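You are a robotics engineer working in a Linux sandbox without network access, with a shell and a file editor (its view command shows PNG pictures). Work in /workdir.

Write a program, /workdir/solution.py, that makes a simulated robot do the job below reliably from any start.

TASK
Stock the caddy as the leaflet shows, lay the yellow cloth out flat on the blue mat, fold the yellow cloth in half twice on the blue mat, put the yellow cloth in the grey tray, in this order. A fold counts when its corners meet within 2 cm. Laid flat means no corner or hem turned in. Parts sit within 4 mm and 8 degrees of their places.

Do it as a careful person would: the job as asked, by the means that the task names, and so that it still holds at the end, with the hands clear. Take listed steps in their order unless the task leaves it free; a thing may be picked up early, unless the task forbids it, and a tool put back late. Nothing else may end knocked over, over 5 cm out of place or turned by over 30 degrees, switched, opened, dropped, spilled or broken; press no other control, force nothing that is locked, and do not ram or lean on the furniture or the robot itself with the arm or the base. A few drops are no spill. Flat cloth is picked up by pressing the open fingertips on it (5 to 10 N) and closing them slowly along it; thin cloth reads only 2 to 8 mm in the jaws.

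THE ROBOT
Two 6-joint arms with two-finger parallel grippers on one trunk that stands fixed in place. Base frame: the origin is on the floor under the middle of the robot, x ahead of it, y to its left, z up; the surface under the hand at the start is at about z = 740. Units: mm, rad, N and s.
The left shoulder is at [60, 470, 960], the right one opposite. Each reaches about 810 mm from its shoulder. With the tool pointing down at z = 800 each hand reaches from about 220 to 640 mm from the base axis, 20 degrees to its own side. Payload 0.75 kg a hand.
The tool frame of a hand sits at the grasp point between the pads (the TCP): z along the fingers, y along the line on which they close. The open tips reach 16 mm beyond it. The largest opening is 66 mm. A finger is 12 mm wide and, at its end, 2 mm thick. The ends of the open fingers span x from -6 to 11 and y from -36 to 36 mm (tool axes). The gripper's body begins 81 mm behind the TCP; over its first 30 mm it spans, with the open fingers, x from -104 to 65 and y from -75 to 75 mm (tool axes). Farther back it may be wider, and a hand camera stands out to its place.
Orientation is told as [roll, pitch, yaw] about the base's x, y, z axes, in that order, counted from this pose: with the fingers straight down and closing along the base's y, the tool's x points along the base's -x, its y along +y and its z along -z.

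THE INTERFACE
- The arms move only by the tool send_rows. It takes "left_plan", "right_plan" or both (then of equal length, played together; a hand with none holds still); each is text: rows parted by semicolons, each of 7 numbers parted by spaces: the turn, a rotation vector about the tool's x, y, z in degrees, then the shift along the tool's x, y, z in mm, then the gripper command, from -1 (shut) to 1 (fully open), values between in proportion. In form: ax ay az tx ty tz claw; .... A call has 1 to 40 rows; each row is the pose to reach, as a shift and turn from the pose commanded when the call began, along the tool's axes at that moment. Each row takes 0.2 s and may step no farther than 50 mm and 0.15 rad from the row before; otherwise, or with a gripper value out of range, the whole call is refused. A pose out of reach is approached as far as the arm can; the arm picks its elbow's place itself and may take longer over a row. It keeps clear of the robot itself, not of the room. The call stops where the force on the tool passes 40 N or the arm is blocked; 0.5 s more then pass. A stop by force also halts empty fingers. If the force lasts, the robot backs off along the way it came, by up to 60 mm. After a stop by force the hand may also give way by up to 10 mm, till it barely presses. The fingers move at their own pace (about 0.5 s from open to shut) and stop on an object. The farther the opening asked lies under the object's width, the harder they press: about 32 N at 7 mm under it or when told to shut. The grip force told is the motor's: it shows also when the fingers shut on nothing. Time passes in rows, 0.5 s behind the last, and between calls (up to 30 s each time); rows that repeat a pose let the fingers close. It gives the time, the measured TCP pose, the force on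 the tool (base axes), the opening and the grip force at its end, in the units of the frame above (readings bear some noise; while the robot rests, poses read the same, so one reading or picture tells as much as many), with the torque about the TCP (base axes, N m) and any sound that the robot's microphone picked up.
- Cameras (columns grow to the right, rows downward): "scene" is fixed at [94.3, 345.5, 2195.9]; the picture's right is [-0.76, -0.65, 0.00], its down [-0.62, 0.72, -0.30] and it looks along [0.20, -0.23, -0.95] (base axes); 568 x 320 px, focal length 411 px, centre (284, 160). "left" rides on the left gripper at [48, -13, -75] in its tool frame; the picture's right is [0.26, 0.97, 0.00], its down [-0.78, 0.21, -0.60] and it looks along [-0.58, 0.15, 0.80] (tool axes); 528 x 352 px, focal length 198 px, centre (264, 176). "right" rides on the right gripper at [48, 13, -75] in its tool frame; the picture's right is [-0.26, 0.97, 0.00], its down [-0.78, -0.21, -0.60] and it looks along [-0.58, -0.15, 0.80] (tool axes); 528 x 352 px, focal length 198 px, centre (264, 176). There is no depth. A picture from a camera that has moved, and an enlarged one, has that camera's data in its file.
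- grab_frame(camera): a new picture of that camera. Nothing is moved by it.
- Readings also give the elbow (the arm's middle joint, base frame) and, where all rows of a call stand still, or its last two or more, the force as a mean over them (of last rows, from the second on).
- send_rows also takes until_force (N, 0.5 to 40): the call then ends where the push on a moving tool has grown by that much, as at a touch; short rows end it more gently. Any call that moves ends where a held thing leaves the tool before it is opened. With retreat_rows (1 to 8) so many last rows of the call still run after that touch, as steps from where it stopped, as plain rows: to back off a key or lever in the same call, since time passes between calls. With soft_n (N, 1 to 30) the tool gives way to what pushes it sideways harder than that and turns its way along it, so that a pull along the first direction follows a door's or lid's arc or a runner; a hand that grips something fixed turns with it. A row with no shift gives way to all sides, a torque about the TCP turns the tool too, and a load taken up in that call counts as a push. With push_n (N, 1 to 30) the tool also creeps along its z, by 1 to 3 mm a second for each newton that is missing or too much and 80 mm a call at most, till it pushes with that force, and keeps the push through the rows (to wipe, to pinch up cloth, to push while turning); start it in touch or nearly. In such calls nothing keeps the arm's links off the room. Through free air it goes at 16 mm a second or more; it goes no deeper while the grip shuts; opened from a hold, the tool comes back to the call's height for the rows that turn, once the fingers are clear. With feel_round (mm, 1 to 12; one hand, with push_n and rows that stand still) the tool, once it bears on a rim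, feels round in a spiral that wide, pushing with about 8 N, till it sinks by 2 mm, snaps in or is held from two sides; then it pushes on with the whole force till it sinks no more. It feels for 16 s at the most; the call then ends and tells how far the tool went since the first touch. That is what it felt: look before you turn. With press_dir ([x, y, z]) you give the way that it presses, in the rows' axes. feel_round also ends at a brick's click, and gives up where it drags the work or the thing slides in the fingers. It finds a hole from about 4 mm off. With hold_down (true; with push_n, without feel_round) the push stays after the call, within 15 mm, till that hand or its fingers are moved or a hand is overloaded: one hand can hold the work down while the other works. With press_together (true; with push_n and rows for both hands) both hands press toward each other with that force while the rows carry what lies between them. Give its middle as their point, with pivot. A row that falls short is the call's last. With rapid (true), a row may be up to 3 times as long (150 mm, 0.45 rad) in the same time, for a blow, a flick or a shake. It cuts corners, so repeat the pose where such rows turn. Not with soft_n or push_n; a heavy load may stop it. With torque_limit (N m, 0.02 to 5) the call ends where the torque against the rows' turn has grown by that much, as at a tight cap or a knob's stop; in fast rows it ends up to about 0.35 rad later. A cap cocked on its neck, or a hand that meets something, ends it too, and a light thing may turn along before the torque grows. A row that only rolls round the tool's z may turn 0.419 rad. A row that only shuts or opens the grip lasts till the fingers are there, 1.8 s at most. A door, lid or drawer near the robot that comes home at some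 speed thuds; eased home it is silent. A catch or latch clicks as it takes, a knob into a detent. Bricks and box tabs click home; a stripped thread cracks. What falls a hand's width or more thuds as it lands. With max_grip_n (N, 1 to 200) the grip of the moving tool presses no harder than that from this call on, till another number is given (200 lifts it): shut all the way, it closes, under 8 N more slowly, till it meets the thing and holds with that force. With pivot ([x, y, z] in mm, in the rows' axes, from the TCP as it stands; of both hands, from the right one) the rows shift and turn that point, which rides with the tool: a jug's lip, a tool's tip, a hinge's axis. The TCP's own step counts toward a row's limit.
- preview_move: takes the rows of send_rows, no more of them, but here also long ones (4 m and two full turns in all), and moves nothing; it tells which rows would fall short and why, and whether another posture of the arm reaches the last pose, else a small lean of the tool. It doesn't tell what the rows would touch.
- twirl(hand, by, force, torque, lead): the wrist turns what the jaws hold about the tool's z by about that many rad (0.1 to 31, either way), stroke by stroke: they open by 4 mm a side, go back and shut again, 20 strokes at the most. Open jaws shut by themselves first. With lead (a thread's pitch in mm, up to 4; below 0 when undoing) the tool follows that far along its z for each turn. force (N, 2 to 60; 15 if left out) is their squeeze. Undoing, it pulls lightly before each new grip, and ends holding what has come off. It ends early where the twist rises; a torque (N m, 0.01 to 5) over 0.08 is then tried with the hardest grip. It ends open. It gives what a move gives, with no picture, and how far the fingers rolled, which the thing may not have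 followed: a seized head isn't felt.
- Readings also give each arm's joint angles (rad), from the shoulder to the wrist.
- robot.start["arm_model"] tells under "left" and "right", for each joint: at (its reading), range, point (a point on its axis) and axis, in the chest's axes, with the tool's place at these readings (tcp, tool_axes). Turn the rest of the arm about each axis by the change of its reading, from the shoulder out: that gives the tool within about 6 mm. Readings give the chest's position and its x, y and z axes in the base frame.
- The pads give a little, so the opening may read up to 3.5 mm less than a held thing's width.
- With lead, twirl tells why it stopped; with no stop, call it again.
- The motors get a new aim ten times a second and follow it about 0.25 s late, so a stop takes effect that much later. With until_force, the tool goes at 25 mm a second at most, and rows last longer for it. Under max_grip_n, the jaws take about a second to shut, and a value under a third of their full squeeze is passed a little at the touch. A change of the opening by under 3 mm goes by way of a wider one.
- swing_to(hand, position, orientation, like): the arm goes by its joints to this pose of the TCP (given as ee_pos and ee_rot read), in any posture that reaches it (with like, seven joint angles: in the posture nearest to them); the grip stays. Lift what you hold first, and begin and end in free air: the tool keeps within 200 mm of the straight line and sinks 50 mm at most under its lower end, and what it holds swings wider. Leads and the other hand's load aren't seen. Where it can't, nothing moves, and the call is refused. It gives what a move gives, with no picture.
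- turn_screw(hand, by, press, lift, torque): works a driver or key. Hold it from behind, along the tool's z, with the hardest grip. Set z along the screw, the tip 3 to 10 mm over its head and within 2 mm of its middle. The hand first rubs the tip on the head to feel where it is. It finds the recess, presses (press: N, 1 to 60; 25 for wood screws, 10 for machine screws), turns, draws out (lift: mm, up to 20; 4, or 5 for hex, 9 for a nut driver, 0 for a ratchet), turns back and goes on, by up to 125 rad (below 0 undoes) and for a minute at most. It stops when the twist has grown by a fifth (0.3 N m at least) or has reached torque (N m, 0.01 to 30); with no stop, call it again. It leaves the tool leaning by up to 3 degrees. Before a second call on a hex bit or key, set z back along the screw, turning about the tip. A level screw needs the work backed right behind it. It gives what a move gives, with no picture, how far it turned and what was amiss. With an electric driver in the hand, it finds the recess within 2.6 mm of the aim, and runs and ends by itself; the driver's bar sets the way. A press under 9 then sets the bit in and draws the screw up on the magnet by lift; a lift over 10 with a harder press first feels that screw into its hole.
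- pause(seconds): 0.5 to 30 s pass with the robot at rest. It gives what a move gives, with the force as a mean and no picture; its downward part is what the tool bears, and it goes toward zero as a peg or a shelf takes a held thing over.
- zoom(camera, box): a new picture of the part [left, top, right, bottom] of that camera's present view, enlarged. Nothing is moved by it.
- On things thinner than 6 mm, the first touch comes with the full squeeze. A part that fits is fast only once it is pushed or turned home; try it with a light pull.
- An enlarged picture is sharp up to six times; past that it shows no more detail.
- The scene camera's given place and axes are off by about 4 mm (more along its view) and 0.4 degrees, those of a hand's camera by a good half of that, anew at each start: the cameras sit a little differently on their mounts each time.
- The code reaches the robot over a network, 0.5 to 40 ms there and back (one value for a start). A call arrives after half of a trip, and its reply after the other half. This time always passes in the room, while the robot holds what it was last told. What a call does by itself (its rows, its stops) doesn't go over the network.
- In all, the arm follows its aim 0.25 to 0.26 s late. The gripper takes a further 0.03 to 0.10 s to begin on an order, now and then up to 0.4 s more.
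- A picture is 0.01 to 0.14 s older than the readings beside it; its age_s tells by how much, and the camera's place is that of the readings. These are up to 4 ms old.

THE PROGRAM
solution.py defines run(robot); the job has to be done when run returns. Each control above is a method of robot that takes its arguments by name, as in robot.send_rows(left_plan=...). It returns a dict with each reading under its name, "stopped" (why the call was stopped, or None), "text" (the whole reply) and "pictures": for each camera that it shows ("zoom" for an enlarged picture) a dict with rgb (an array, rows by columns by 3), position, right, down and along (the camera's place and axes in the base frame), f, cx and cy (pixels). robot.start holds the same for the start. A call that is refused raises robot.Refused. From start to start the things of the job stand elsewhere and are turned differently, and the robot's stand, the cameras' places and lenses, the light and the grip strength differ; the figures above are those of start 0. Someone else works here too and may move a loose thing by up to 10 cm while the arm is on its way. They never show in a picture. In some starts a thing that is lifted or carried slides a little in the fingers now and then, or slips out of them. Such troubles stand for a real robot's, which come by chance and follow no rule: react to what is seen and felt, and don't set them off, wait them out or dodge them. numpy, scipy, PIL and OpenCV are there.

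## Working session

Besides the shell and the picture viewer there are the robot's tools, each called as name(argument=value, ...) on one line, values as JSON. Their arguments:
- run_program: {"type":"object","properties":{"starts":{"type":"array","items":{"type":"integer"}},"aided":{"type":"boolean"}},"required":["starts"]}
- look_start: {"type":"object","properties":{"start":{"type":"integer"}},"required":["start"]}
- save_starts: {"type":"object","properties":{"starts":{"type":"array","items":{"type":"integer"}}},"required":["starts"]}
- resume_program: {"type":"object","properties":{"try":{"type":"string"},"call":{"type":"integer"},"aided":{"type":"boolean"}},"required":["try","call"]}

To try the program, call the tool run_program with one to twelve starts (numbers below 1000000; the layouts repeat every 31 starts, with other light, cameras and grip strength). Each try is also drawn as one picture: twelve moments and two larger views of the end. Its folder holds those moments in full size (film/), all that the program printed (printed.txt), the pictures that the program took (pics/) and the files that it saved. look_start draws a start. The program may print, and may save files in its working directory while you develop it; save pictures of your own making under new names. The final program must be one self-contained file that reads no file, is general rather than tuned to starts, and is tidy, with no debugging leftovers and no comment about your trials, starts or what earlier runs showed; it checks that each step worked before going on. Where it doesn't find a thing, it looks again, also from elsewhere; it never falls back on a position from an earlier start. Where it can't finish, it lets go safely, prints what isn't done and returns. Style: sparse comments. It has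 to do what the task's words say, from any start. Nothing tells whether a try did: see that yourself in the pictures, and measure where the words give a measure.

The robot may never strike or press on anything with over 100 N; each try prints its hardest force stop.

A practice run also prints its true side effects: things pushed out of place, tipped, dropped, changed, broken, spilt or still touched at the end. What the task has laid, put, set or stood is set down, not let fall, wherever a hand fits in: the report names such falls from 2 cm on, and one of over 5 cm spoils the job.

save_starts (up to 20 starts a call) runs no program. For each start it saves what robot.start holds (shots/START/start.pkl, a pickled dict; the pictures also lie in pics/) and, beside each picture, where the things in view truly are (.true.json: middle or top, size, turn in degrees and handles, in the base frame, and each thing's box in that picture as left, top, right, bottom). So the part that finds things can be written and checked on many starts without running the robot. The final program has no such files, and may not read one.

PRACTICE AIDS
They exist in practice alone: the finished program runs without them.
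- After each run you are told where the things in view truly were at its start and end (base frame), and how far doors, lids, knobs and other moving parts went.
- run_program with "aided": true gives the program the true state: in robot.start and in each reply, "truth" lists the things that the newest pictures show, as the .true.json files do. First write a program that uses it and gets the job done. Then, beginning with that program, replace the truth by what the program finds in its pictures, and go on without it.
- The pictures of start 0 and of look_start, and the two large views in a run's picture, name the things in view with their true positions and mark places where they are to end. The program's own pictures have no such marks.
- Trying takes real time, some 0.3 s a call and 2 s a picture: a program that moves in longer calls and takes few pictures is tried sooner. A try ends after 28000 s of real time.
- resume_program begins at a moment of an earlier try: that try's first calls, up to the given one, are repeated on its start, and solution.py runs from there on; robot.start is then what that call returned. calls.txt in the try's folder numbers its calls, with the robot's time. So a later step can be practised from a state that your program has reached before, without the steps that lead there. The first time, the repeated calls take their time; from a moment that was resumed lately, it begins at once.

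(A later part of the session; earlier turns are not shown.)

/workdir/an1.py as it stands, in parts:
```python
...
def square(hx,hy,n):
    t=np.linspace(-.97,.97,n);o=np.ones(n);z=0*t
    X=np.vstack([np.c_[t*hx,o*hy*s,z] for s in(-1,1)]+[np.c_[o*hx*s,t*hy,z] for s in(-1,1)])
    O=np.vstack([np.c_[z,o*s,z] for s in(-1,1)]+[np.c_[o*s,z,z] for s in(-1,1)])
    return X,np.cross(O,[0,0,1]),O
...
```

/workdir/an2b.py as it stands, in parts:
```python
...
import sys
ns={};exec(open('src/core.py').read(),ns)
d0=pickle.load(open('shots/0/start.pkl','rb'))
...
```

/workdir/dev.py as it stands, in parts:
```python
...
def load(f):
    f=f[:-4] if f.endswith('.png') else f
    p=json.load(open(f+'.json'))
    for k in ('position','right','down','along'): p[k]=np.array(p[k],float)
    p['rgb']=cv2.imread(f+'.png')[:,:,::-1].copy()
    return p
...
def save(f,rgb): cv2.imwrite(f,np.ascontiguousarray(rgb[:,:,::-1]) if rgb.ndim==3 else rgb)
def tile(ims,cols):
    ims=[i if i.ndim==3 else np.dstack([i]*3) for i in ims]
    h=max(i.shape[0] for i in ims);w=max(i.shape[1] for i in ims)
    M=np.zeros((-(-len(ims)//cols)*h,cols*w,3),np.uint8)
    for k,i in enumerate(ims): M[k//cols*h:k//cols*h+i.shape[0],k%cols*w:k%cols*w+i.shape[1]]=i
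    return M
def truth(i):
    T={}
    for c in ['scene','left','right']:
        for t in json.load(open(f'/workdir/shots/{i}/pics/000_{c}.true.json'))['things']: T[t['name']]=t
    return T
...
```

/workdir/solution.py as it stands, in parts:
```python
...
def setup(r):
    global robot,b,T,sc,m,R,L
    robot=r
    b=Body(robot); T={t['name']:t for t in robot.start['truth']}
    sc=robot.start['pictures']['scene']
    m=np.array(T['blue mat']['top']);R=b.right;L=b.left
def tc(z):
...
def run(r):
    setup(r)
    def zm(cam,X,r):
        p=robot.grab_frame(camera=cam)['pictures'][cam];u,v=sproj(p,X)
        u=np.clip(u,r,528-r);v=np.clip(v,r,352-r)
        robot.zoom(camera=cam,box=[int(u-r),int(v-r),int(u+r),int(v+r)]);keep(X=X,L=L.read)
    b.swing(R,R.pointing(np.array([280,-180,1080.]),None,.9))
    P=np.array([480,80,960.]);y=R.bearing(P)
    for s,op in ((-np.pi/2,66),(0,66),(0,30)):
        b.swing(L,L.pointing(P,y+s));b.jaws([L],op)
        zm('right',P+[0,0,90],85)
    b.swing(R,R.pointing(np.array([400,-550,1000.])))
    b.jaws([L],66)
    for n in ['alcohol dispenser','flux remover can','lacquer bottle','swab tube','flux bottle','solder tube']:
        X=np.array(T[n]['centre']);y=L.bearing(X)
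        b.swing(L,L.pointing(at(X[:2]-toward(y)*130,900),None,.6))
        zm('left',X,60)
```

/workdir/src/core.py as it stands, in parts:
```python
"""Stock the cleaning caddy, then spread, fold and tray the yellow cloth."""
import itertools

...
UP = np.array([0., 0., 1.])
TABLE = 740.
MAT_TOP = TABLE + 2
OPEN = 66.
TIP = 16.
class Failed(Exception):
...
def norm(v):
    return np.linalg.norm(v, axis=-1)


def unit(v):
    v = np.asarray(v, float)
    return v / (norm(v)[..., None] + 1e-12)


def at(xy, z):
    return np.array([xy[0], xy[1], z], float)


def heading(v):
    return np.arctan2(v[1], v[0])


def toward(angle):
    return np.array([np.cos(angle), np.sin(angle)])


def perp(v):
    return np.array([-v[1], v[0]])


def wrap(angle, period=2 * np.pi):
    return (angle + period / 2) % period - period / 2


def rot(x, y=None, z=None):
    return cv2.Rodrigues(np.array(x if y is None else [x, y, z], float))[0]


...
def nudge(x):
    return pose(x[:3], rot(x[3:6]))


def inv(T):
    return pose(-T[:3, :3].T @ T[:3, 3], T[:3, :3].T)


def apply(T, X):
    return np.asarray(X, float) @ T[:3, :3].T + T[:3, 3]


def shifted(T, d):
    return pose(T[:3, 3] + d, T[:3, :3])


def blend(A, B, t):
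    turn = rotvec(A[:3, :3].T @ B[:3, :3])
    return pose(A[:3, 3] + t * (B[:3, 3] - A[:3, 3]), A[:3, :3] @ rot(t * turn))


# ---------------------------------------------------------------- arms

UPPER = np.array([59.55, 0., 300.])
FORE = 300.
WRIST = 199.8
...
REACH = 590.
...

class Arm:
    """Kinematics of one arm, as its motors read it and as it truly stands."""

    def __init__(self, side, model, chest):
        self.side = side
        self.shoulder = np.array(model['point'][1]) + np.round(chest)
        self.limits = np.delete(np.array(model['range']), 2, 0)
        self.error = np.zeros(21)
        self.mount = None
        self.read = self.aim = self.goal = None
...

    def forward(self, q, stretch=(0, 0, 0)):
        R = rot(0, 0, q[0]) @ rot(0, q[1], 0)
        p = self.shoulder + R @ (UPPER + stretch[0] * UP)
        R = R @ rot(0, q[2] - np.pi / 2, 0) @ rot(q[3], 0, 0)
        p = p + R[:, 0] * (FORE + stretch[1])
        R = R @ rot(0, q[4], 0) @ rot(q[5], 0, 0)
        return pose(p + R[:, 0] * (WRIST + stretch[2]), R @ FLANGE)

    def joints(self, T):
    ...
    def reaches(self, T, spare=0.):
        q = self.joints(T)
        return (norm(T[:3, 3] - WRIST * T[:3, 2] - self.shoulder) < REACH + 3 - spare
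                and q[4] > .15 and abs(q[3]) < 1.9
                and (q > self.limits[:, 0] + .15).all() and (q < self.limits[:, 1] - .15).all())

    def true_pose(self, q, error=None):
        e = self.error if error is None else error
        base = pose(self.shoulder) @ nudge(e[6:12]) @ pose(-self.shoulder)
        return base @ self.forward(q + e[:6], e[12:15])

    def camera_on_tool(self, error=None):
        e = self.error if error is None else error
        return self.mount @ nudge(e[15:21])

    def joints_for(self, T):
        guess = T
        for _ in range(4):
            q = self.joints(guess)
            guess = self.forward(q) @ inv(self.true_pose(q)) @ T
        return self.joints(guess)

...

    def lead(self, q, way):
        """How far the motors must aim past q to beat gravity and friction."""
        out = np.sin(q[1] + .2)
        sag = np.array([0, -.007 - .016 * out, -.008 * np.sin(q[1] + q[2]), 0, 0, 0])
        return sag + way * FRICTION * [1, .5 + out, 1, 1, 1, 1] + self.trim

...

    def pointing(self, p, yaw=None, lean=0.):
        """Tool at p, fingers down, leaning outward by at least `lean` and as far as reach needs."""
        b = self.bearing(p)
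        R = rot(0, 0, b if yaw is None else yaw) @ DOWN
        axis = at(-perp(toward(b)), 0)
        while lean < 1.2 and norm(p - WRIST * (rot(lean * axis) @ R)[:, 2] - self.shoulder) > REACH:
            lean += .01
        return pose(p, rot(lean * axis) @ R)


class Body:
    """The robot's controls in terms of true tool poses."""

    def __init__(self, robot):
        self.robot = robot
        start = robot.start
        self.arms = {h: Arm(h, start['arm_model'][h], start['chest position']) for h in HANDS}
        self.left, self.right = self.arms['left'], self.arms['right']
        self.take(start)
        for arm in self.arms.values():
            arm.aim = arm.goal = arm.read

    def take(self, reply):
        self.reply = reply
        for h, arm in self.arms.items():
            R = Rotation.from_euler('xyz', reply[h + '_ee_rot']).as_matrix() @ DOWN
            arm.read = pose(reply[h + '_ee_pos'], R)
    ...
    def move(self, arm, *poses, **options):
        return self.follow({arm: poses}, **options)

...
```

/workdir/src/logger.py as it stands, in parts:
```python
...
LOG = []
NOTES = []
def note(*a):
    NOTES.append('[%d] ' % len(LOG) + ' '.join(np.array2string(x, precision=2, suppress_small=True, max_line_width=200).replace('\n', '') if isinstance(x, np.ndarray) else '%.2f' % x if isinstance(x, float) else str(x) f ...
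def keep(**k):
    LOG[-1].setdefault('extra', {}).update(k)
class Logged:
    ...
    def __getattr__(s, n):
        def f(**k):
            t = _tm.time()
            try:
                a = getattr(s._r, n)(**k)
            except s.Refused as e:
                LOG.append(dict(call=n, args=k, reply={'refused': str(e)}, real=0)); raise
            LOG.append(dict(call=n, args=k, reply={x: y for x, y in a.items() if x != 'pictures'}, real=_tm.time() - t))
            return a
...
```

```bash
cd /workdir; python3 - <<'E'
s=open('src/core.py').read()
s=s.replace("""    def forward(self, q, stretch=(0, 0, 0)):""","""    def elbow(self, q):
        return self.shoulder + rot(0, 0, q[0]) @ rot(0, q[1], 0) @ UPPER

    def forward(self, q):""")
s=s.replace("(UPPER + stretch[0] * UP)","UPPER").replace("(FORE + stretch[1])","FORE").replace("(WRIST + stretch[2])","WRIST")
s=s.replace("""        return base @ self.forward(q + e[:6], e[12:15])
""","""        bend = e[12:15] * np.sin([q[1] + .2, q[1] + q[2], q[1] + q[2] + q[4]])
        return base @ self.forward(q + e[:6] + [0, bend[0], bend[1], 0, bend[2], 0])
""")
s=s.replace('''class Arm:
''','''def block(low, high, counts):
    """Points through a solid between two rectangles, each given as (z, x0, x1, y0, y1)."""
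    u, v, w = (g.ravel() for g in np.meshgrid(*[np.linspace(0, 1, n) for n in counts]))
    z, x0, x1, y0, y1 = np.outer(low, 1 - w) + np.outer(high, w)
    return np.c_[x0 + u * (x1 - x0), y0 + v * (y1 - y0), z]


@functools.lru_cache(None)
def hand_shape(side, gap):
    """Convex pieces of a hand in its tool frame; the first two are the fingers' ends."""
    g, cam = gap / 2, -13 if side == 'left' else 13
    end = block((TIP, -6, 6, g, g + 2), (-45, -29, 29, g + 5, g + 27), (4, 2, 7))
    root = block((-45, -29, 29, g + 5, g + 27), (-72, -24, 24, g + 5, g + 28), (4, 2, 3))
    return [end, end * [1, -1, 1], root, root * [1, -1, 1],
            block((-72, -22, 22, -75, 75), (-97, -22, 22, -75, 75), (4, 11, 2)),
            block((-73, 22, 66, cam - 11, cam + 11), (-96, 22, 66, cam - 11, cam + 11), (4, 3, 2)),
            block((-103, -105, -28, -24, 24), (-148, -105, -28, -24, 24), (6, 4, 3)),
            block((-97, -30, 30, -28, 28), (-225, -30, 30, -32, 32), (3, 3, 6))]


class Arm:
''')
s=s.replace("import itertools","import functools\nimport itertools")
s=s.replace('''    def lead(self''','''    def shape(self, q, gap):
        """Convex pieces of hand and arm in the base frame."""
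        T = self.true_pose(q)
        pieces = [apply(T, piece) for piece in hand_shape(self.side, round(gap))]
        chain = [T[:3, 3] - WRIST * T[:3, 2], self.elbow(q),
                 self.shoulder + rot(0, 0, q[0]) @ rot(0, q[1], 0) @ (UPPER * UP),
                 self.shoulder, at(self.shoulder, TABLE + 60)]
        for a, b, r in zip(chain, chain[1:], (32, 45, 35, 75)):
            along, across = unit(b - a), at(perp(toward(q[0])), 0)
            frame = pose(a, np.c_[np.cross(across, along), across, along])
            pieces.append(apply(frame, block((-20, -r, r, -r - 14, r + 14),
                                             (norm(b - a) + 20, -r, r, -r - 14, r + 14), (2, 3, 7))))
        return pieces

    def lead(self''')
s=s.replace('''        return pose(p, rot(lean * axis) @ R)

''','''        return pose(p, rot(lean * axis) @ R)

    def tips_at(self, p, yaw=None, lean=0.):
        """As pointing, for the point between the fingertips."""
        T = self.pointing(p, yaw, lean, WRIST + TIP)
        return shifted(T, -TIP * T[:3, 2])

    def route(self, A, B):
        """A straight way from A to B on which the wrist stays within its range."""
        qa, qb = self.joints(A), self.joints(B)
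        n = int(max(norm(B[:3, 3] - A[:3, 3]) / 40, abs(qb - qa).max() / .22)) + 1
        way = []
        for t in np.arange(1, n) / n:
            T = pose(blend(A, B, t)[:3, 3], self.forward(qa + t * (qb - qa))[:3, :3])
            w = T[:3, 3] - WRIST * T[:3, 2] - self.shoulder
            way.append(shifted(T, -unit(w * [1, 1, 0]) * max(0, norm(w) - REACH)))
        return way + [B]

''')
s=s.replace("def pointing(self, p, yaw=None, lean=0.):","def pointing(self, p, yaw=None, lean=0., length=WRIST):").replace("norm(p - WRIST * (rot(lean","norm(p - length * (rot(lean")
s=s.replace('''            arm.aim = arm.goal = arm.read

''','''            arm.aim = arm.goal = arm.read
            arm.mount = inv(arm.read) @ camera_pose(start['pictures'][arm.side])

''')
s=s.replace('''# ---------------------------------------------------------------- arms
''','''def tips(T):
    return T[:3, 3] + TIP * T[:3, 2]


def camera_pose(picture):
    axes = np.array([picture['right'], picture['down'], picture['along']]).T
    return pose(picture['position'], Rotation.from_matrix(axes).as_matrix())


# ---------------------------------------------------------------- arms
''')
open('src/core.py','w').write(s)
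E
cat > src/vision.py <<'E'

# ---------------------------------------------------------------- pictures

BENCH, MAT, DARK, PALE, RED, BLUE, YELLOW, BROWN, GREEN, OTHER = (1 << k for k in range(10))
ANY = 1023
GROUND = BENCH | MAT


def colour_classes(rgb):
    logs = np.log(rgb + 8)
    a, b = logs[..., 0] - logs[..., 1], logs[..., 2] - logs[..., 1]
    light = rgb.mean(-1)
    grey = (abs(a - .01) < .19) & (abs(b + .04) < .2)
    rules = [(light < 22, DARK), (a > .78 - .35 * np.minimum(b + .3, 0), RED), ((a > .34) & (b < -.12) & (b > -1.1), BROWN),
             ((a > -.1) & (b < -.42), YELLOW), ((a < -.3) & (b < -.41), GREEN),
             ((a < -.39) & (b > .2), BLUE), ((a < .05) & (b > .16), MAT),
             ((a < -.18), BENCH), (grey & (light < 98), DARK), (grey, PALE)]
    return np.select([r for r, _ in rules], [c for _, c in rules], OTHER).astype(np.uint16)


class View:
    """A picture with its colours balanced and classed; what the robot hides has class 0."""

    def __init__(self, world, camera, picture):
        self.world, self.arm = world, world.body.arms.get(camera)
        self.f, self.centre = picture['f'], np.array([picture['cx'], picture['cy']])
        self.told = camera_pose(picture)
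        if self.arm:
            self.q = self.arm.joints(self.told @ inv(self.arm.mount))
        rgb = cv2.GaussianBlur(np.asarray(picture['rgb'], np.float32), (0, 0), .7)
        r, g, b = rgb.transpose(2, 0, 1)
        samples = [((g > 1.3 * r) & (g < 1.95 * r) & (g > 1.04 * b) & (b > 1.06 * r), (78, 120, 98)),
                   ((b > 1.3 * g) & (b < 2 * g) & (g > r) & (g < 1.5 * r) & (b > 50), (69, 82, 128))]
        seen, colour = max(samples, key=lambda s: s[0].sum())
        if seen.sum() > 3000:
            world.gains[camera] = np.float32(colour / np.median(rgb[seen], 0))
        self.rgb = rgb * world.gains.get(camera, 1)
        self.size = np.array(rgb.shape[1::-1])
        self.colours = colour_classes(self.rgb)
        self.classes = self.colours * ~self.robot_mask()

    def robot_mask(self):
        mask = np.zeros(self.rgb.shape[:2], np.uint8)
        into = inv(self.pose())
        for arm in self.world.body.arms.values():
            pieces = arm.shape(self.q, arm.gap)[:4] if arm is self.arm else arm.shape(arm.q, arm.gap)
            for piece in pieces:
                X = apply(into, piece)
                if (X[:, 2] > 8).sum() > 2:
                    cv2.fillConvexPoly(mask, cv2.convexHull(np.int32(self.pixels(X[X[:, 2] > 8]))), 1)
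        spread = int(self.f * (.03 if self.arm else .01))
        near = cv2.dilate(mask, np.ones((2 * spread + 1,) * 2, np.uint8))
        dark = cv2.dilate(np.uint8(self.colours & (DARK | PALE | OTHER) > 0) * near, np.ones((5, 5), np.uint8))
        return dark > 0

    def pose(self, x=None):
        x = self.world.x if x is None else x
        if not self.arm:
            return self.told @ nudge(x[SCENE])
        error = x[ARM[self.arm.side]]
        return self.arm.true_pose(self.q, error) @ self.arm.camera_on_tool(error)

    def pixels(self, X):
        return X[..., :2] / np.maximum(X[..., 2:], 1) * self.f + self.centre - .5

    def project(self, X):
        return self.pixels(apply(inv(self.pose()), X))

    def on_plane(self, uv, z):
        C = self.pose()
        d = (np.asarray(uv, float) + .5 - self.centre) / self.f
        d = d @ C[:3, :2].T + C[:3, 2]
        return C[:3, 3] + d * ((z - C[2, 3]) / np.minimum(d[..., 2:], -1e-3))

    def read(self, image, uv):
        """The image at these pixels, 0 outside it."""
        flat = np.clip(uv, -9, 9000).astype(np.float32).reshape(-1, 2)
        rows = np.resize(flat, (-(-len(flat) // 4096), 4096, 2))
        out = cv2.remap(image, rows, None, cv2.INTER_LINEAR if image.dtype == np.float32 else cv2.INTER_NEAREST)
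        return out.reshape(-1, *image.shape[2:])[:len(flat)].reshape(uv.shape[:-1] + image.shape[2:])

    def find_edges(self, uv, normal, reach, inner, outer):
        """How far along each normal the picture passes from an inner to an outer class."""
        s = np.arange(-np.ceil(reach.max()) - 3, np.ceil(reach.max()) + 3.1, .5)
        line = uv[:, None] + s[:, None] * normal[:, None]
        rgb, classes = self.read(self.rgb, line), self.read(self.classes, line)
        fits = (classes[:, :-10] & inner[:, None] > 0) & (classes[:, 10:] & outer[:, None] > 0)
        step = rgb[:, 6:-4] - rgb[:, 4:-6]
        shade = (inner & outer > 0)[:, None]
        strength = np.where(shade, np.maximum(-step.sum(-1), 0) / 1.7, norm(step))
        fits &= ~shade | (rgb[:, 10:].sum(-1) < .88 * rgb[:, :-10].sum(-1))
        s = s[5:-5]
        rated = strength * fits * (abs(s) <= reach[:, None]) * (1 - .3 * abs(s) / reach[:, None])
        best = rated.argmax(1)
        near = np.clip(best[:, None] + np.arange(-3, 4), 0, len(s) - 1)
        weights = np.take_along_axis(strength, near, 1) ** 2 + 1e-9
        return (weights * s[near]).sum(1) / weights.sum(1), rated.max(1) > 3.5


# ---------------------------------------------------------------- things

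def ring(count):
    return np.c_[toward(np.arange(count) * 2 * np.pi / count).T, np.zeros(count)]


def outline(half, spacing):
    """Points on a rectangle's sides and their outward normals."""
    points, normals = [], []
    for out in ring(4).round():
        side = np.cross(UP, out)
        length = abs(side[:2]) @ half - 5
        for t in np.linspace(-length, length, int(2 * length / spacing) + 2):
            points.append(out * at(half, 0) + t * side)
            normals.append(out)
    return np.array(points), np.array(normals)


def edge_set(X, out, inner, outer, along=None):
    along = np.cross(UP, out) if along is None else along
    return [np.broadcast_to(v, np.shape(X)) for v in (X, along, out)] + \
        [np.broadcast_to(v, len(X)) for v in (inner, outer)]


class Thing:
    """A rigid thing whose frame lies in the middle of its foot."""
    yaws = np.zeros(1)
    grid = 6.
    slack = (6, 6, .01, 1e-4, 1e-4, .05)

    def __init__(self, name):
        self.name = name
        self.base = self.slot = self.world = self.holder = None

    def local(self, x=None):
        return self.base @ nudge((self.world.x if x is None else x)[self.slot])

    @property
    def pose(self):
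        return self.holder.tool @ self.local() if self.holder else self.local()

    @property
    def xy(self):
        return self.pose[:2, 3]

    @property
    def yaw(self):
        return heading(self.pose[:, 0])

    def bonus(self, view, place):
        return 0.

    def hides(self, eye, X):
        return np.zeros(len(X), bool)


class Slab(Thing):
    def __init__(self, name, size, colour, around, period):
        super().__init__(name)
        self.half, self.height = np.array(size[:2]) / 2, size[2]
        self.colour, self.around = colour, around
        self.yaws = np.arange(-period / 2, period / 2, np.pi / 36)

    def probes(self):
        X, out = outline(self.half, self.half[0] / 2.5)
        top = self.height * UP
        return [(np.vstack([top, X - 7 * out + top, X[::3] / 2 + top]), self.colour),
                (X + 9 * out + top, ANY & ~self.colour)]

    def edges(self, eye):
        X, out = outline(self.half, self.half[0] / 22)
        X[:, 2] = np.where(((eye - X) * out).sum(1) > 0, 0, self.height)
        return [edge_set(X, out, self.colour, self.around)]

    def distance(self, X):
        d = np.c_[abs(X[:, :2]) - self.half, X[:, 2] - self.height]
        return norm(np.maximum(d, 0)) + np.minimum(d.max(1), 0)


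class Caddy(Slab):
    FLOOR = 6.
    slack = (6, 6, 1, .008, .008, .06)

    def __init__(self, parts):
        super().__init__('caddy', (190, 124, 34), DARK, GROUND, 2 * np.pi)
        self.parts = parts

    def rims(self, count, margin=0.):
        out = ring(count)
        free = [p for p in self.parts if not p.stocked]
        X = [at(p.hole, self.height) + out * (p.bore + margin) for p in free]
        return np.reshape(X, (-1, 3)), np.tile(-out, (len(free), 1))

    def bonus(self, view, place):
        if all(p.stocked for p in self.parts):
            return 0.
        light = view.rgb.mean(-1) * (view.classes & (DARK | PALE) > 0)
        top, hole = (view.read(light, place(self.rims(6, margin)[0])) for margin in (5, -5))
        return (np.clip(3 * (top - hole) / (top + 1), -1, 1) * (top > 0) * (hole > 0)).mean(-1)

    def edges(self, eye):
        return super().edges(eye) + [edge_set(*self.rims(32), DARK | PALE, DARK)]

    def hides(self, eye, X):
        t = (self.height - eye[2]) / np.minimum(X[:, 2] - eye[2], -1)
        return (X[:, 2] < self.height - 1) & (abs(eye[:2] + t[:, None] * (X - eye)[:, :2]) < self.half).all(1)

    def seat(self, part):
        return apply(self.pose, at(part.hole, self.FLOOR))


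class Leaflet(Thing):
    """A card folded like a tent; its x axis points from the printed side to the back."""
    HALF, HEIGHT = np.array([96., 210.]), 265.
    yaws = np.arange(-.5, .51, .05)
    grid = 8.

    def face(self, across, up):
        return np.array([[self.HALF[0] * (z / self.HEIGHT - 1), y, z] for z in up for y in across])

    def probes(self):
        across = np.linspace(-200, 200, 7)
        return [(np.vstack([self.face([0], [8]), self.face(across, [8]), self.face([-203, 203], [40, 80, 120])]), PALE),
                (np.vstack([self.face(across, [0]) - [9, 0, 0], self.face([-222, 222], [3, 25, 50])]), ANY & ~PALE)]

    def distance(self, X):
        slope = unit([self.HEIGHT, self.HALF[0]])
        d = np.c_[(abs(X[:, 0]) - self.HALF[0]) * slope[0] + X[:, 2] * slope[1],
                  abs(X[:, 1]) - self.HALF[1], X[:, 2] - self.HEIGHT]
        return norm(np.maximum(d, 0)) + np.minimum(d.max(1), 0) - 8


class Part(Thing):
    """A container, given by its profile of (height, radius), and its hole in the caddy."""
    grid = 4.
    slack = (5, 5, .3, .002, .002, 1e-4)

    def __init__(self, name, profile, cap_from, colour, cap_colour, grip_at, hole, bore):
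        super().__init__(name)
        self.levels, self.radii = np.array(profile, float).T
        self.radius, self.height = self.radii[0], self.levels[-1]
        self.cap_from, self.colour, self.cap_colour = cap_from, colour, cap_colour
        self.grip_at, self.hole, self.bore = grip_at, np.array(hole, float), bore
        self.stocked = False

    def radius_at(self, z):
        return np.interp(z, self.levels, self.radii)

    def probes(self):
        r, heights = self.radius, self.levels[1] * np.array([.5, .15, .8])
        return [(np.array([[r * np.cos(a), r * np.sin(a), z] for z in heights for a in (0, -.7, .7)]), self.colour),
                (np.array([[0, s * (r + 7), z] for z in heights for s in (-1, 1)] + [[r + 8, 0, 0]]), ANY & ~self.colour),
                (np.array([[0, s * self.radii[-1] / 2, self.height - 5] for s in (-1, 0, 1)]), self.cap_colour)]

    def crosses(self, eye, X, before):
        """Whether the sight lines to X meet the part, before X or anywhere."""
        d = X - eye
        middle = (at((0, 0), self.height / 2) - eye) @ d.T / norm(d) ** 2
        t = middle[:, None] + np.linspace(-.6, .6, 101) * self.height / norm(d)[:, None]
        P = eye + t[..., None] * d[:, None]
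        inside = (P[..., 2] > 0) & (P[..., 2] < self.height) & (norm(P[..., :2]) < self.radius_at(P[..., 2]))
        return (inside & ((t < 1) | (not before))).any(1)

    def hides(self, eye, X):
        return self.crosses(eye, X, True)

    def edges(self, eye):
        sets = []
        z = np.arange(2, self.height - 1, 3.)
        r = self.radius_at(z)
        straight = abs(self.radius_at(z + 1.5) - self.radius_at(z - 1.5)) < .05
        z, r = z[straight], r[straight]
        for side in (-1, 1):
            out = np.c_[toward(heading(eye) + side * np.arccos(np.minimum(r / norm(eye[:2]), 1))).T, 0 * z]
            sets.append((out * r[:, None] + np.outer(z, UP), out, 0 * out + UP))
        for z, r in zip(self.levels, self.radii):
            out = ring(48 if z == 0 else 28)
            sets.append((out * r + z * UP, out, np.cross(UP, out)))
        X, out, along = (np.vstack(v) for v in zip(*sets))
        on = ~self.crosses(eye, X + .6 * out, False)
        colour = np.where(X[:, 2] > self.cap_from, self.cap_colour, self.colour)
        sets = [edge_set(X[on], out[on], colour[on], ANY & ~colour[on], along[on])]
        if not self.colour & self.cap_colour:
            out = ring(28)
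            X = out * self.radius_at(self.cap_from + .2) + self.cap_from * UP
            on = (unit(eye - X) * out).sum(1) > .15
            sets.append(edge_set(X[on], UP, self.colour, self.cap_colour, np.cross(UP, out[on])))
        return sets

    def distance(self, X):
        d = np.stack([norm(X[:, :2])[:, None] - self.radii[1:], X[:, 2:] - self.levels[1:]], -1)
        return (norm(np.maximum(d, 0)) + np.minimum(d.max(-1), 0)).min(1)


def leaflet_parts():
    """The parts in the leaflet's order."""
    return [
        Part('alcohol dispenser', [(0, 26), (68, 26), (78, 17), (84, 17), (98, 21)], 78, PALE, PALE | DARK, 57, (-60, 27), 26.8),
        Part('flux remover can', [(0, 21), (98, 21), (120, 21), (125, 15)], 98, RED, DARK, 84, (7, 28), 21.8),
        Part('lacquer bottle', [(0, 19), (66, 19), (74, 13), (92, 13)], 74, BLUE, PALE, 56, (66, 28), 19.7),
        Part('swab tube', [(0, 16.5), (92, 16.5), (92.1, 17), (104, 17)], 92, YELLOW, PALE, 78, (-60, -36), 17.3),
        Part('flux bottle', [(0, 13.5), (64, 13.5), (73, 7.5), (88, 7.5), (100, 2.5)], 73, BROWN, DARK, 54, (7, -35), 14.3),
        Part('solder tube', [(0, 10.5), (68, 10.5), (68.1, 11), (80, 11)], 68, GREEN, PALE | DARK, 59, (66, -35), 11.3)]


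# ---------------------------------------------------------------- what stands where

SCENE, SHAKE = slice(0, 6), slice(6, 12)
ARM = {'left': slice(12, 33), 'right': slice(33, 54)}
ARM_SPREAD = [.02, .012, .012, .045, .035, .05] + [4] * 3 + [.005] * 3 + [.004] * 3 + [1.8] * 3 + [.004] * 3
WORK_AREA = (200, 900), (-640, 700)


class World:
    """One Kalman filter over the places of things and the errors of arms and cameras."""

    def __init__(self, body):
        self.body, self.gains = body, {}
        self.parts = leaflet_parts()
        self.caddy = Caddy(self.parts)
        self.mat = Slab('blue mat', (390, 390, 2), MAT, BENCH, np.pi / 2)
        self.tray = Slab('grey tray', (215, 215, 20), PALE, GROUND, np.pi / 2)
        self.leaflet = Leaflet('leaflet')
        self.things = [self.mat, self.tray, self.leaflet, self.caddy] + self.parts
        self.x = np.zeros(54 + 6 * len(self.things))
        self.P = np.eye(len(self.x))
        self.forget(SCENE, [4, 4, 8, .007, .007, .007])
        for k, thing in enumerate(self.things):
            thing.world, thing.slot = self, slice(54 + 6 * k, 60 + 6 * k)
        for side, arm in body.arms.items():
            arm.error = self.x[ARM[side]]
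            self.forget(ARM[side], ARM_SPREAD)
            self.tie_fingertips(arm)

    def forget(self, slot, spread):
        self.x[slot] = self.P[slot, :] = self.P[:, slot] = 0
        self.loosen(slot, spread)

    def loosen(self, slot, spread):
        self.P[slot, slot] += np.diag(np.square(spread))

    def put(self, thing, T, spread=None, holder=None):
        thing.base, thing.holder = T, holder
        self.forget(thing.slot, thing.slack if spread is None else spread)

    def tie_fingertips(self, arm):
        """However the joints err, the fingertips lie within some millimetres of their reading."""
        slot = ARM[arm.side]
        q = arm.joints(arm.pointing(at((420, arm.shoulder[1] / 3), TABLE + 100)))
        H = np.array([arm.true_pose(q, e)[:3, 3] - arm.forward(q)[:3, 3] for e in np.eye(21) * 1e-4]).T / 1e-4
        P = self.P[slot, slot]
        P -= P @ H.T @ np.linalg.solve(H @ P @ H.T + 25 * np.eye(3), H @ P)

    def look(self, camera):
        return View(self, camera, self.body.robot.grab_frame(camera=camera)['pictures'][camera])

    def zoom(self, camera, points):
        """An enlarged picture that holds these points."""
        arm, whole = self.body.arms.get(camera), self.body.robot.start['pictures'][camera]
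        C = arm.tool @ arm.camera_on_tool() if arm else camera_pose(whole) @ nudge(self.x[SCENE])
        size = np.array(whole['rgb'].shape[1::-1])
        X = apply(inv(C), points)
        uv = np.clip(X[:, :2] / np.maximum(X[:, 2:], 1) * whole['f'] + size / 2, 0, size)
        half = size / 2 * max((np.ptp(uv, axis=0) / size).max(), 1 / 6)
        if half[0] > .45 * size[0]:
            return self.look(camera)
        middle = np.clip((uv.min(0) + uv.max(0)) / 2, half, size - half)
        box = [int(round(v)) for v in (*(middle - half), *(middle + half))]
        return View(self, camera, self.body.robot.zoom(camera=camera, box=box)['pictures']['zoom'])

    def ground(self, xy, radius=0.):
        on_mat = self.mat.base is not None and \
            self.mat.distance(apply(inv(self.mat.pose), [at(xy, TABLE)]))[0] < radius / 2
        return MAT_TOP if on_mat else TABLE

    def rate(self, thing, views, xy, yaw):
        """How well the thing, standing at each of these places, explains the views, and how much of it shows."""
        groups = thing.probes()
        hits, shown = np.zeros((2, len(groups), len(xy)))
        bonus = 0.
        for view in views:
            angle = heading((view.pose()[:2, 3] - xy).T) if isinstance(thing, Part) else yaw
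            c, s = np.cos(angle)[:, None], np.sin(angle)[:, None]

            def place(X):
                return view.project(np.stack([xy[:, :1] + c * X[:, 0] - s * X[:, 1],
                                              xy[:, 1:] + s * X[:, 0] + c * X[:, 1], TABLE + X[:, 2] + 0 * c], -1))
            for k, (X, colour) in enumerate(groups):
                classes = view.read(view.classes, place(X))
                hits[k] += (classes & colour > 0).mean(1)
                shown[k] += (classes > 0).mean(1)
            bonus = bonus + thing.bonus(view, place)
        share = hits / (shown + .08)
        share[2:] = .5 + .5 * share[2:]
        return share.prod(0) * (1 + bonus / (shown[0] + .08)), shown[0]

    def search(self, thing, views, near=None, within=150.):
        """Put the thing where the views show it best; False if they do not show it."""
        xy = np.stack(np.meshgrid(*[np.arange(*r, thing.grid) for r in WORK_AREA]), -1).reshape(-1, 2)
        if near is not None:
            xy = xy[norm(xy - near) < within]
        X, colour = thing.probes()[0]
        if not isinstance(thing, Leaflet):
            X = X * [0, 0, 1] if isinstance(thing, Part) else ring(8) * (thing.half.min() - 12) + X[0]
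        classes = np.hstack([v.read(v.classes, v.project(np.c_[xy, np.full(len(xy), TABLE)][:, None] + X[:9])) for v in views])
        xy = xy[(classes & colour > 0).sum(1) > (.6 if isinstance(thing, Slab) else .25) * (classes > 0).sum(1) + 1]
        if not len(xy):
            return False
        scores = np.array([self.rate(thing, views, xy, np.full(len(xy), yaw))[0] for yaw in thing.yaws])
        turn, spot = np.unravel_index(scores.argmax(), scores.shape)
        note('search', thing.name, xy[spot], np.degrees(thing.yaws[turn]), scores.max(), len(xy))
        if scores.max() < .4:
            return False
        z = self.ground(xy[spot]) if isinstance(thing, Part) else TABLE
        self.put(thing, pose(at(xy[spot], z), rot(0, 0, thing.yaws[turn])))
        return True

    def seen_from(self, view, thing, x):
        """The thing's pose in the camera's frame under the state x."""
        T = thing.local(x)
        if thing.holder is view.arm is not None:
            return inv(view.arm.camera_on_tool(x[ARM[view.arm.side]])) @ T
        return inv(view.pose(x) @ nudge(x[SHAKE])) @ T

    def visible_edges(self, view, thing, T):
        eye = inv(T)[:3, 3]
        X, along, out, inner, outer = (np.concatenate(v) for v in zip(*thing.edges(eye)))
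        uv = view.pixels(apply(T, X))
        normal = unit((view.pixels(apply(T, X + .1 * along)) - uv)[:, ::-1] * [1, -1])
        normal *= np.sign(((view.pixels(apply(T, X + .1 * out)) - uv) * normal).sum(1))[:, None]
        shown = (view.read(view.classes, uv + 3 * normal) > 0) & (view.read(view.classes, uv - 3 * normal) > 0)
        shown &= apply(T, X)[:, 2] > 20
        for other in [self.caddy] + self.parts:
            if other is not thing and other.base is not None:
                into = inv(other.pose) @ thing.pose
                shown &= ~other.hides(apply(into, eye), apply(into, X))
        return X[shown], uv[shown], normal[shown], inner[shown], outer[shown]

    def fit(self, view, thing, least=.5):
        """Match the thing's edges and learn from them. None if too little of it shows."""
        self.forget(SHAKE, [.25] * 3 + [.0008] * 3)
        x, L = self.x.copy(), np.linalg.cholesky(self.P + 1e-12 * np.eye(len(self.x)))
        used = np.r_[SHAKE, thing.slot, ARM[view.arm.side] if view.arm else SCENE]
        for shrink in (1, .5, .2, 0):
            T = self.seen_from(view, thing, x)
            X, uv, normal, inner, outer = self.visible_edges(view, thing, T)
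            if len(X) < 20:
                return None
            H = np.zeros((len(X), len(x)))
            for k in used:
                moved = self.seen_from(view, thing, x + 1e-5 * (np.arange(len(x)) == k))
                H[:, k] = ((view.pixels(apply(moved, X)) - uv) * normal).sum(1) / 1e-5
            A = H @ L
            blur = np.hypot(.6, .3 * view.f / np.median(apply(T, X)[:, 2]))
            reach = np.minimum(2.5 * norm(A), 45) * shrink + 3.5 * blur
            offset, found = view.find_edges(uv, normal, reach, inner, outer)
            target, miss = offset + H @ (x - self.x), offset
            for scale in np.geomspace(reach.max() / 2, blur, 8):
                weight = found / (1 + (miss / scale / 1.5) ** 2) ** 2 / max(blur, scale / 2) ** 2 * min(1, 40 / len(X))
                info = np.eye(len(x)) + A.T @ (A * weight[:, None])
                y = np.linalg.solve(info, A.T @ (weight * target))
                miss = target - A @ y
            x = self.x + L @ y
        good = found & (abs(miss) < 2.2 * blur)
        note('fit', thing.name, view.arm.side if view.arm else 'scene', good.sum(), '/', len(X), 'rms', float(np.sqrt(np.mean(miss[good] ** 2))) if good.any() else 0, 'y', norm(y), 'd', (x - self.x)[thing.slot] * [1, 1, 1, 57, 57, 57])
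        self.debug = uv + normal * (offset - miss)[:, None], good  # DEV
        if good.mean() < least or norm(y) > 7:
            return False
        self.x[:] = x
        P = L @ np.linalg.solve(info, L.T)
        self.P = (P + P.T) / 2
        return True

    def clearance(self, X, ignore=()):
        """The least distance from these points to anything that stands on the bench."""
        return min([t.distance(apply(inv(t.pose), X)).min() for t in self.things[1:]
                    if t.base is not None and t not in ignore and not t.holder] + [999.])
E
cat > src/job.py <<'E'


# ---------------------------------------------------------------- looking round

HIGH = TABLE + 290


class Worker:
    def __init__(self, body, world):
        self.body, self.world = body, world

    def travel(self, arm, T, **options):
        """Go to T by a way above everything on the bench."""
        A = arm.goal
        for height in (0, 60, 120, 170, 230, 300):
            z = max(TABLE + height, min(A[2, 3], T[2, 3]))
            up, over = (shifted(P, max(0, z - P[2, 3]) * UP) for P in (A, T))
            way = [up] + arm.route(up, over)
            if min(self.room(arm, P, OPEN) for P in way) > 22:
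                break
        return self.body.move(arm, *way, T, **{'speed': 230., 'rest': 1, **options})

    def room(self, arm, T, gap, ignore=()):
        """The least distance of hand and forearm, at this pose, from the things."""
        return self.world.clearance(np.vstack(arm.shape(arm.joints_for(T), gap)[:9]), ignore)

    def park(self, arm):
        self.travel(arm, arm.pointing(at(arm.shoulder[:2] * [1, 1.35] + [270, 0], HIGH)))

    def find_mat(self):
        world = self.world
        for arm in (None, self.body.left):
            if arm:
                self.park(arm)
            view = world.look('scene')
            if world.search(world.mat, [view]) and world.fit(view, world.mat):
                return view
        raise Failed('the blue mat was not found')

    def calibrate(self, arm):
        """Look at the mat in several postures to learn how arm and camera truly stand."""
        world, views, fitted = self.world, [], 0
        out = toward(arm.bearing(world.mat.xy))
        distance = norm(world.mat.xy - arm.shoulder[:2])
        for back, aside, z, spin, lean in ((170, 0, 400, 0, -.2), (90, 110, 300, -1.3, -.1),
                                           (90, -110, 300, 1.3, -.1), (260, 0, 220, 0, .25)):
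            p = at(arm.shoulder[:2] + out * min(distance - back, 500) + perp(out) * aside, TABLE + z)
            self.travel(arm, arm.pointing(p, arm.bearing(p) + spin, lean), opening=OPEN)
            views.append(world.look(arm.side))
            fitted += bool(world.fit(views[-1], world.mat))
        if fitted < 2:
            raise Failed('the %s hand camera does not find the mat' % arm.side)
        return views

    def sweep(self, arm, stations):
        views = []
        for bearing, distance, spin in stations:
            bearing *= np.sign(arm.shoulder[1])
            p = at(arm.shoulder[:2] + toward(bearing) * distance, HIGH + 20)
            self.travel(arm, arm.pointing(p, bearing + spin), opening=OPEN)
            views.append(self.world.look(arm.side))
        return views

    def locate(self, thing, views, near=None):
        world = self.world
        if not world.search(thing, views, near):
            return False
        return isinstance(thing, Leaflet) or any([world.fit(view, thing, .4) for view in views])

    def survey(self):
        body, world = self.body, self.world
        self.park(body.right)
        scene = self.find_mat()
        views = self.calibrate(body.left)
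        views += self.sweep(body.left, [(-.5, 520, .3), (0, 480, -.4), (0, 250, -.3)])
        views = views[::-1] + [scene, world.look('scene')]
        for thing in world.things[1:]:
            self.locate(thing, views)
        return views
E
cat > src/exp2.py <<'E'
@logged
def run(robot):
    b=Body(robot);w=World(b);k=Worker(b,w)
    k.survey()
    T={t['name']:t for l in LOG for t in l['reply'].get('truth',[])}
    for t in w.things:
        u=T.get(t.name,T['cleaning caddy']);c=u.get('centre',u.get('top'))
        if t.base is not None: note(t.name,t.pose[:3,3],t.xy-c[:2],np.degrees(t.yaw),u['yaw'])
    for p in w.parts:
        for s,back,z in ((0,90,20),(1.5,0,35),(-1.5,50,50)):
            y=b.left.bearing(p.xy)+s
            P=b.left.tips_at(at(p.xy-toward(y)*back,TABLE+p.height+z),y)
            if k.room(b.left,P,66)>15 and b.left.reaches(P):
                k.travel(b.left,P);v=w.zoom('left',apply(p.pose,block((0,-30,30,-30,30),(p.height,-30,30,-30,30),(2,2,2))));w.fit(v,p);keep(part=p.name)
    for s in (0,1.5,-1.5):
        y=b.left.bearing(w.caddy.xy)+s
        k.travel(b.left,b.left.tips_at(at(w.caddy.xy,TABLE+170),y));w.fit(w.look('left'),w.caddy)
    note(w.x[:33])
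E
cat > build.sh <<'E'
#!/bin/bash
cd /workdir; cat src/core.py src/vision.py src/job.py $(ls src/stock.py src/cloth.py 2>/dev/null | sort -r) src/logger.py src/$1.py > solution.py; python3 -m py_compile solution.py; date
E
chmod +x build.sh; ./build.sh exp2
cat > lib.py <<'E'
from dev import *
for _f in ('core','vision','job','stock','cloth','logger'):
    if os.path.exists(f'/workdir/src/{_f}.py'): exec(compile(open(f'/workdir/src/{_f}.py').read(),f'/workdir/src/{_f}.py','exec'))
np.set_printoptions(precision=2,suppress=True,linewidth=200)
class Fake:
    Refused=Exception
    def __init__(s,start): s.start=start
PAL={0:(255,0,255),BENCH:(60,120,90),MAT:(60,70,150),DARK:(40,40,40),PALE:(220,220,220),RED:(255,0,0),BLUE:(0,160,255),YELLOW:(255,230,0),BROWN:(150,80,20),GREEN:(0,255,0),OTHER:(255,150,150)}
def paint(c):
    o=np.zeros(c.shape+(3,),np.uint8)
    for k,v in PAL.items(): o[c==k]=v
    return o
def u8(v): return np.clip(v.rgb,0,255).astype(np.uint8)
E
cat > an7.py <<'E'
from lib import *
import time
ims=[]
for i in range(20):
    d=pickle.load(open(f'shots/{i}/start.pkl','rb'));b=Body(Fake(d));w=World(b);T=truth(i);t0=time.time()
    v=View(w,'scene',d['pictures']['scene']);s=''
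    for t in w.things:
        NOTES.clear()
        if w.search(t,[v]):
            sc=NOTES[-1].split()[-2];ok=isinstance(t,Leaflet) or w.fit(v,t,.4)
            u=T.get(t.name.replace('caddy','cleaning caddy'),{'top':[0,0]});c=u.get('centre',u.get('top'))
            s+=f' {t.name[:3]} {sc} {norm(t.xy-c[:2]):.0f}{"" if ok else "!"}'
            if t.name=='caddy': s+=' y%.0f'%wrap(np.degrees(t.yaw)-u['yaw'],360)
        else: s+=f' {t.name[:3]} ---'
    print(i,s,'%.1f'%(time.time()-t0))
    if i in(0,7,13): ims+=[paint(v.classes),paint(View(w,'left',d['pictures']['left']).classes),paint(View(w,'right',d['pictures']['right']).classes)]
save('v/a.png',tile(ims,3))
E
python3 an7.py
```

```text
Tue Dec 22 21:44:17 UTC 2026
0  blu 0.78 13 gre 0.67 14 lea 0.86 777 cad 1.19 12 y-0 alc 0.83 12 flu --- lac --- swa 0.83 12 flu --- sol --- 1.2
1  blu 0.80 12 gre 0.83 10 lea 0.86 833 cad 1.57 9 y0 alc 0.83 487 flu 0.55 8 lac 0.73 6 swa 0.73 8 flu --- sol 0.73 7 1.6
2  blu 0.75 9 gre 0.84 10 lea 0.86 803 cad 0.60 394! y22 alc 0.83 11 flu 0.74 11 lac 0.83 11 swa 0.41 10 flu --- sol --- 1.1
3  blu 0.85 4 gre 0.68 7 lea 0.79 788 cad 1.65 0 y0 alc 0.83 2 flu --- lac 0.47 5 swa 0.55 4 flu 0.71 249! sol --- 1.0
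4  blu 0.80 5 gre 0.42 700! lea 0.86 792 cad 1.62 3 y0 alc 0.83 2 flu --- lac 0.55 1 swa 0.55 1 flu --- sol 0.73 2 0.9
5  blu 0.75 4 gre 0.44 464! lea 0.86 784 cad 1.57 4 y-0 alc 0.83 468 flu 0.55 3 lac 0.83 5 swa 0.72 4 flu --- sol --- 0.9
6  blu 0.75 12 gre 0.86 10 lea 0.79 793 cad 0.61 377! y-178 alc 0.79 6 flu 0.64 8 lac 0.83 8 swa 0.78 7 flu --- sol 0.55 8 0.8
7  blu 0.84 1 gre 0.40 584! lea 0.86 856 cad 1.65 3 y-1 alc 0.83 674 flu 0.64 5 lac 0.46 4 swa 0.83 4 flu --- sol 0.55 4 1.6
8  blu 0.74 6 gre 0.44 673 lea 0.82 788 cad 1.65 9 y0 alc 0.83 10 flu 0.64 9 lac 0.73 11 swa 0.83 10 flu --- sol 0.83 11 1.2
9  blu 0.80 5 gre 0.52 590 lea 0.86 802 cad 1.65 4 y0 alc 0.83 6 flu --- lac --- swa 0.83 6 flu 0.46 217! sol --- 1.2
10  blu 0.81 11 gre 0.79 12 lea 0.79 784 cad 1.56 16 y-0 alc 0.83 12 flu 0.46 16 lac --- swa 0.83 15 flu --- sol 0.83 14 0.9
11  blu 0.75 10 gre 0.71 13 lea 0.86 817 cad 1.63 12 y0 alc 0.83 15 flu --- lac 0.55 14 swa 0.55 17 flu 0.64 128 sol 0.73 16 1.3
12  blu 0.77 1 gre 0.62 8 lea 0.79 849 cad 1.65 3 y1 alc 0.83 0 flu 0.73 2 lac 0.73 2 swa 0.83 1 flu --- sol 0.73 1 1.7
13  blu 0.45 16 gre 0.76 28 lea 0.76 788 cad 1.28 9 y0 alc 0.83 10 flu 0.83 16 lac 0.83 17 swa 0.83 16 flu 0.46 17 sol 0.83 16 1.0
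14  blu 0.66 4 gre 0.49 666 lea 0.86 777 cad 1.59 10 y0 alc 0.76 541 flu --- lac --- swa --- flu 0.55 109 sol --- 1.2
15  blu 0.76 3 gre 0.48 606 lea 0.86 7 cad 0.40 428! y83 alc 0.83 8 flu --- lac --- swa 0.83 9 flu --- sol 0.46 11 1.1
16  blu 0.84 14 gre 0.74 14 lea 0.83 23 cad 1.65 15 y0 alc 0.83 15 flu 0.55 17 lac 0.83 15 swa 0.83 14 flu 0.47 193 sol 0.73 15 1.3
17  blu 0.66 10 gre 0.83 548 lea 0.86 810 cad 1.65 10 y-0 alc 0.83 422 flu 0.55 7 lac 0.73 8 swa 0.83 8 flu --- sol 0.83 8 1.4
18  blu 0.66 9 gre 0.42 448! lea 0.86 737 cad 1.08 6 y-1 alc 0.83 670 flu 0.46 12 lac --- swa --- flu 0.59 281! sol 0.73 11 1.1
19  blu 0.78 4 gre 0.43 1160! lea 0.86 768 cad 1.65 4 y0 alc 0.83 5 flu --- lac --- swa 0.64 4 flu 0.71 122 sol 0.55 3 1.3
```

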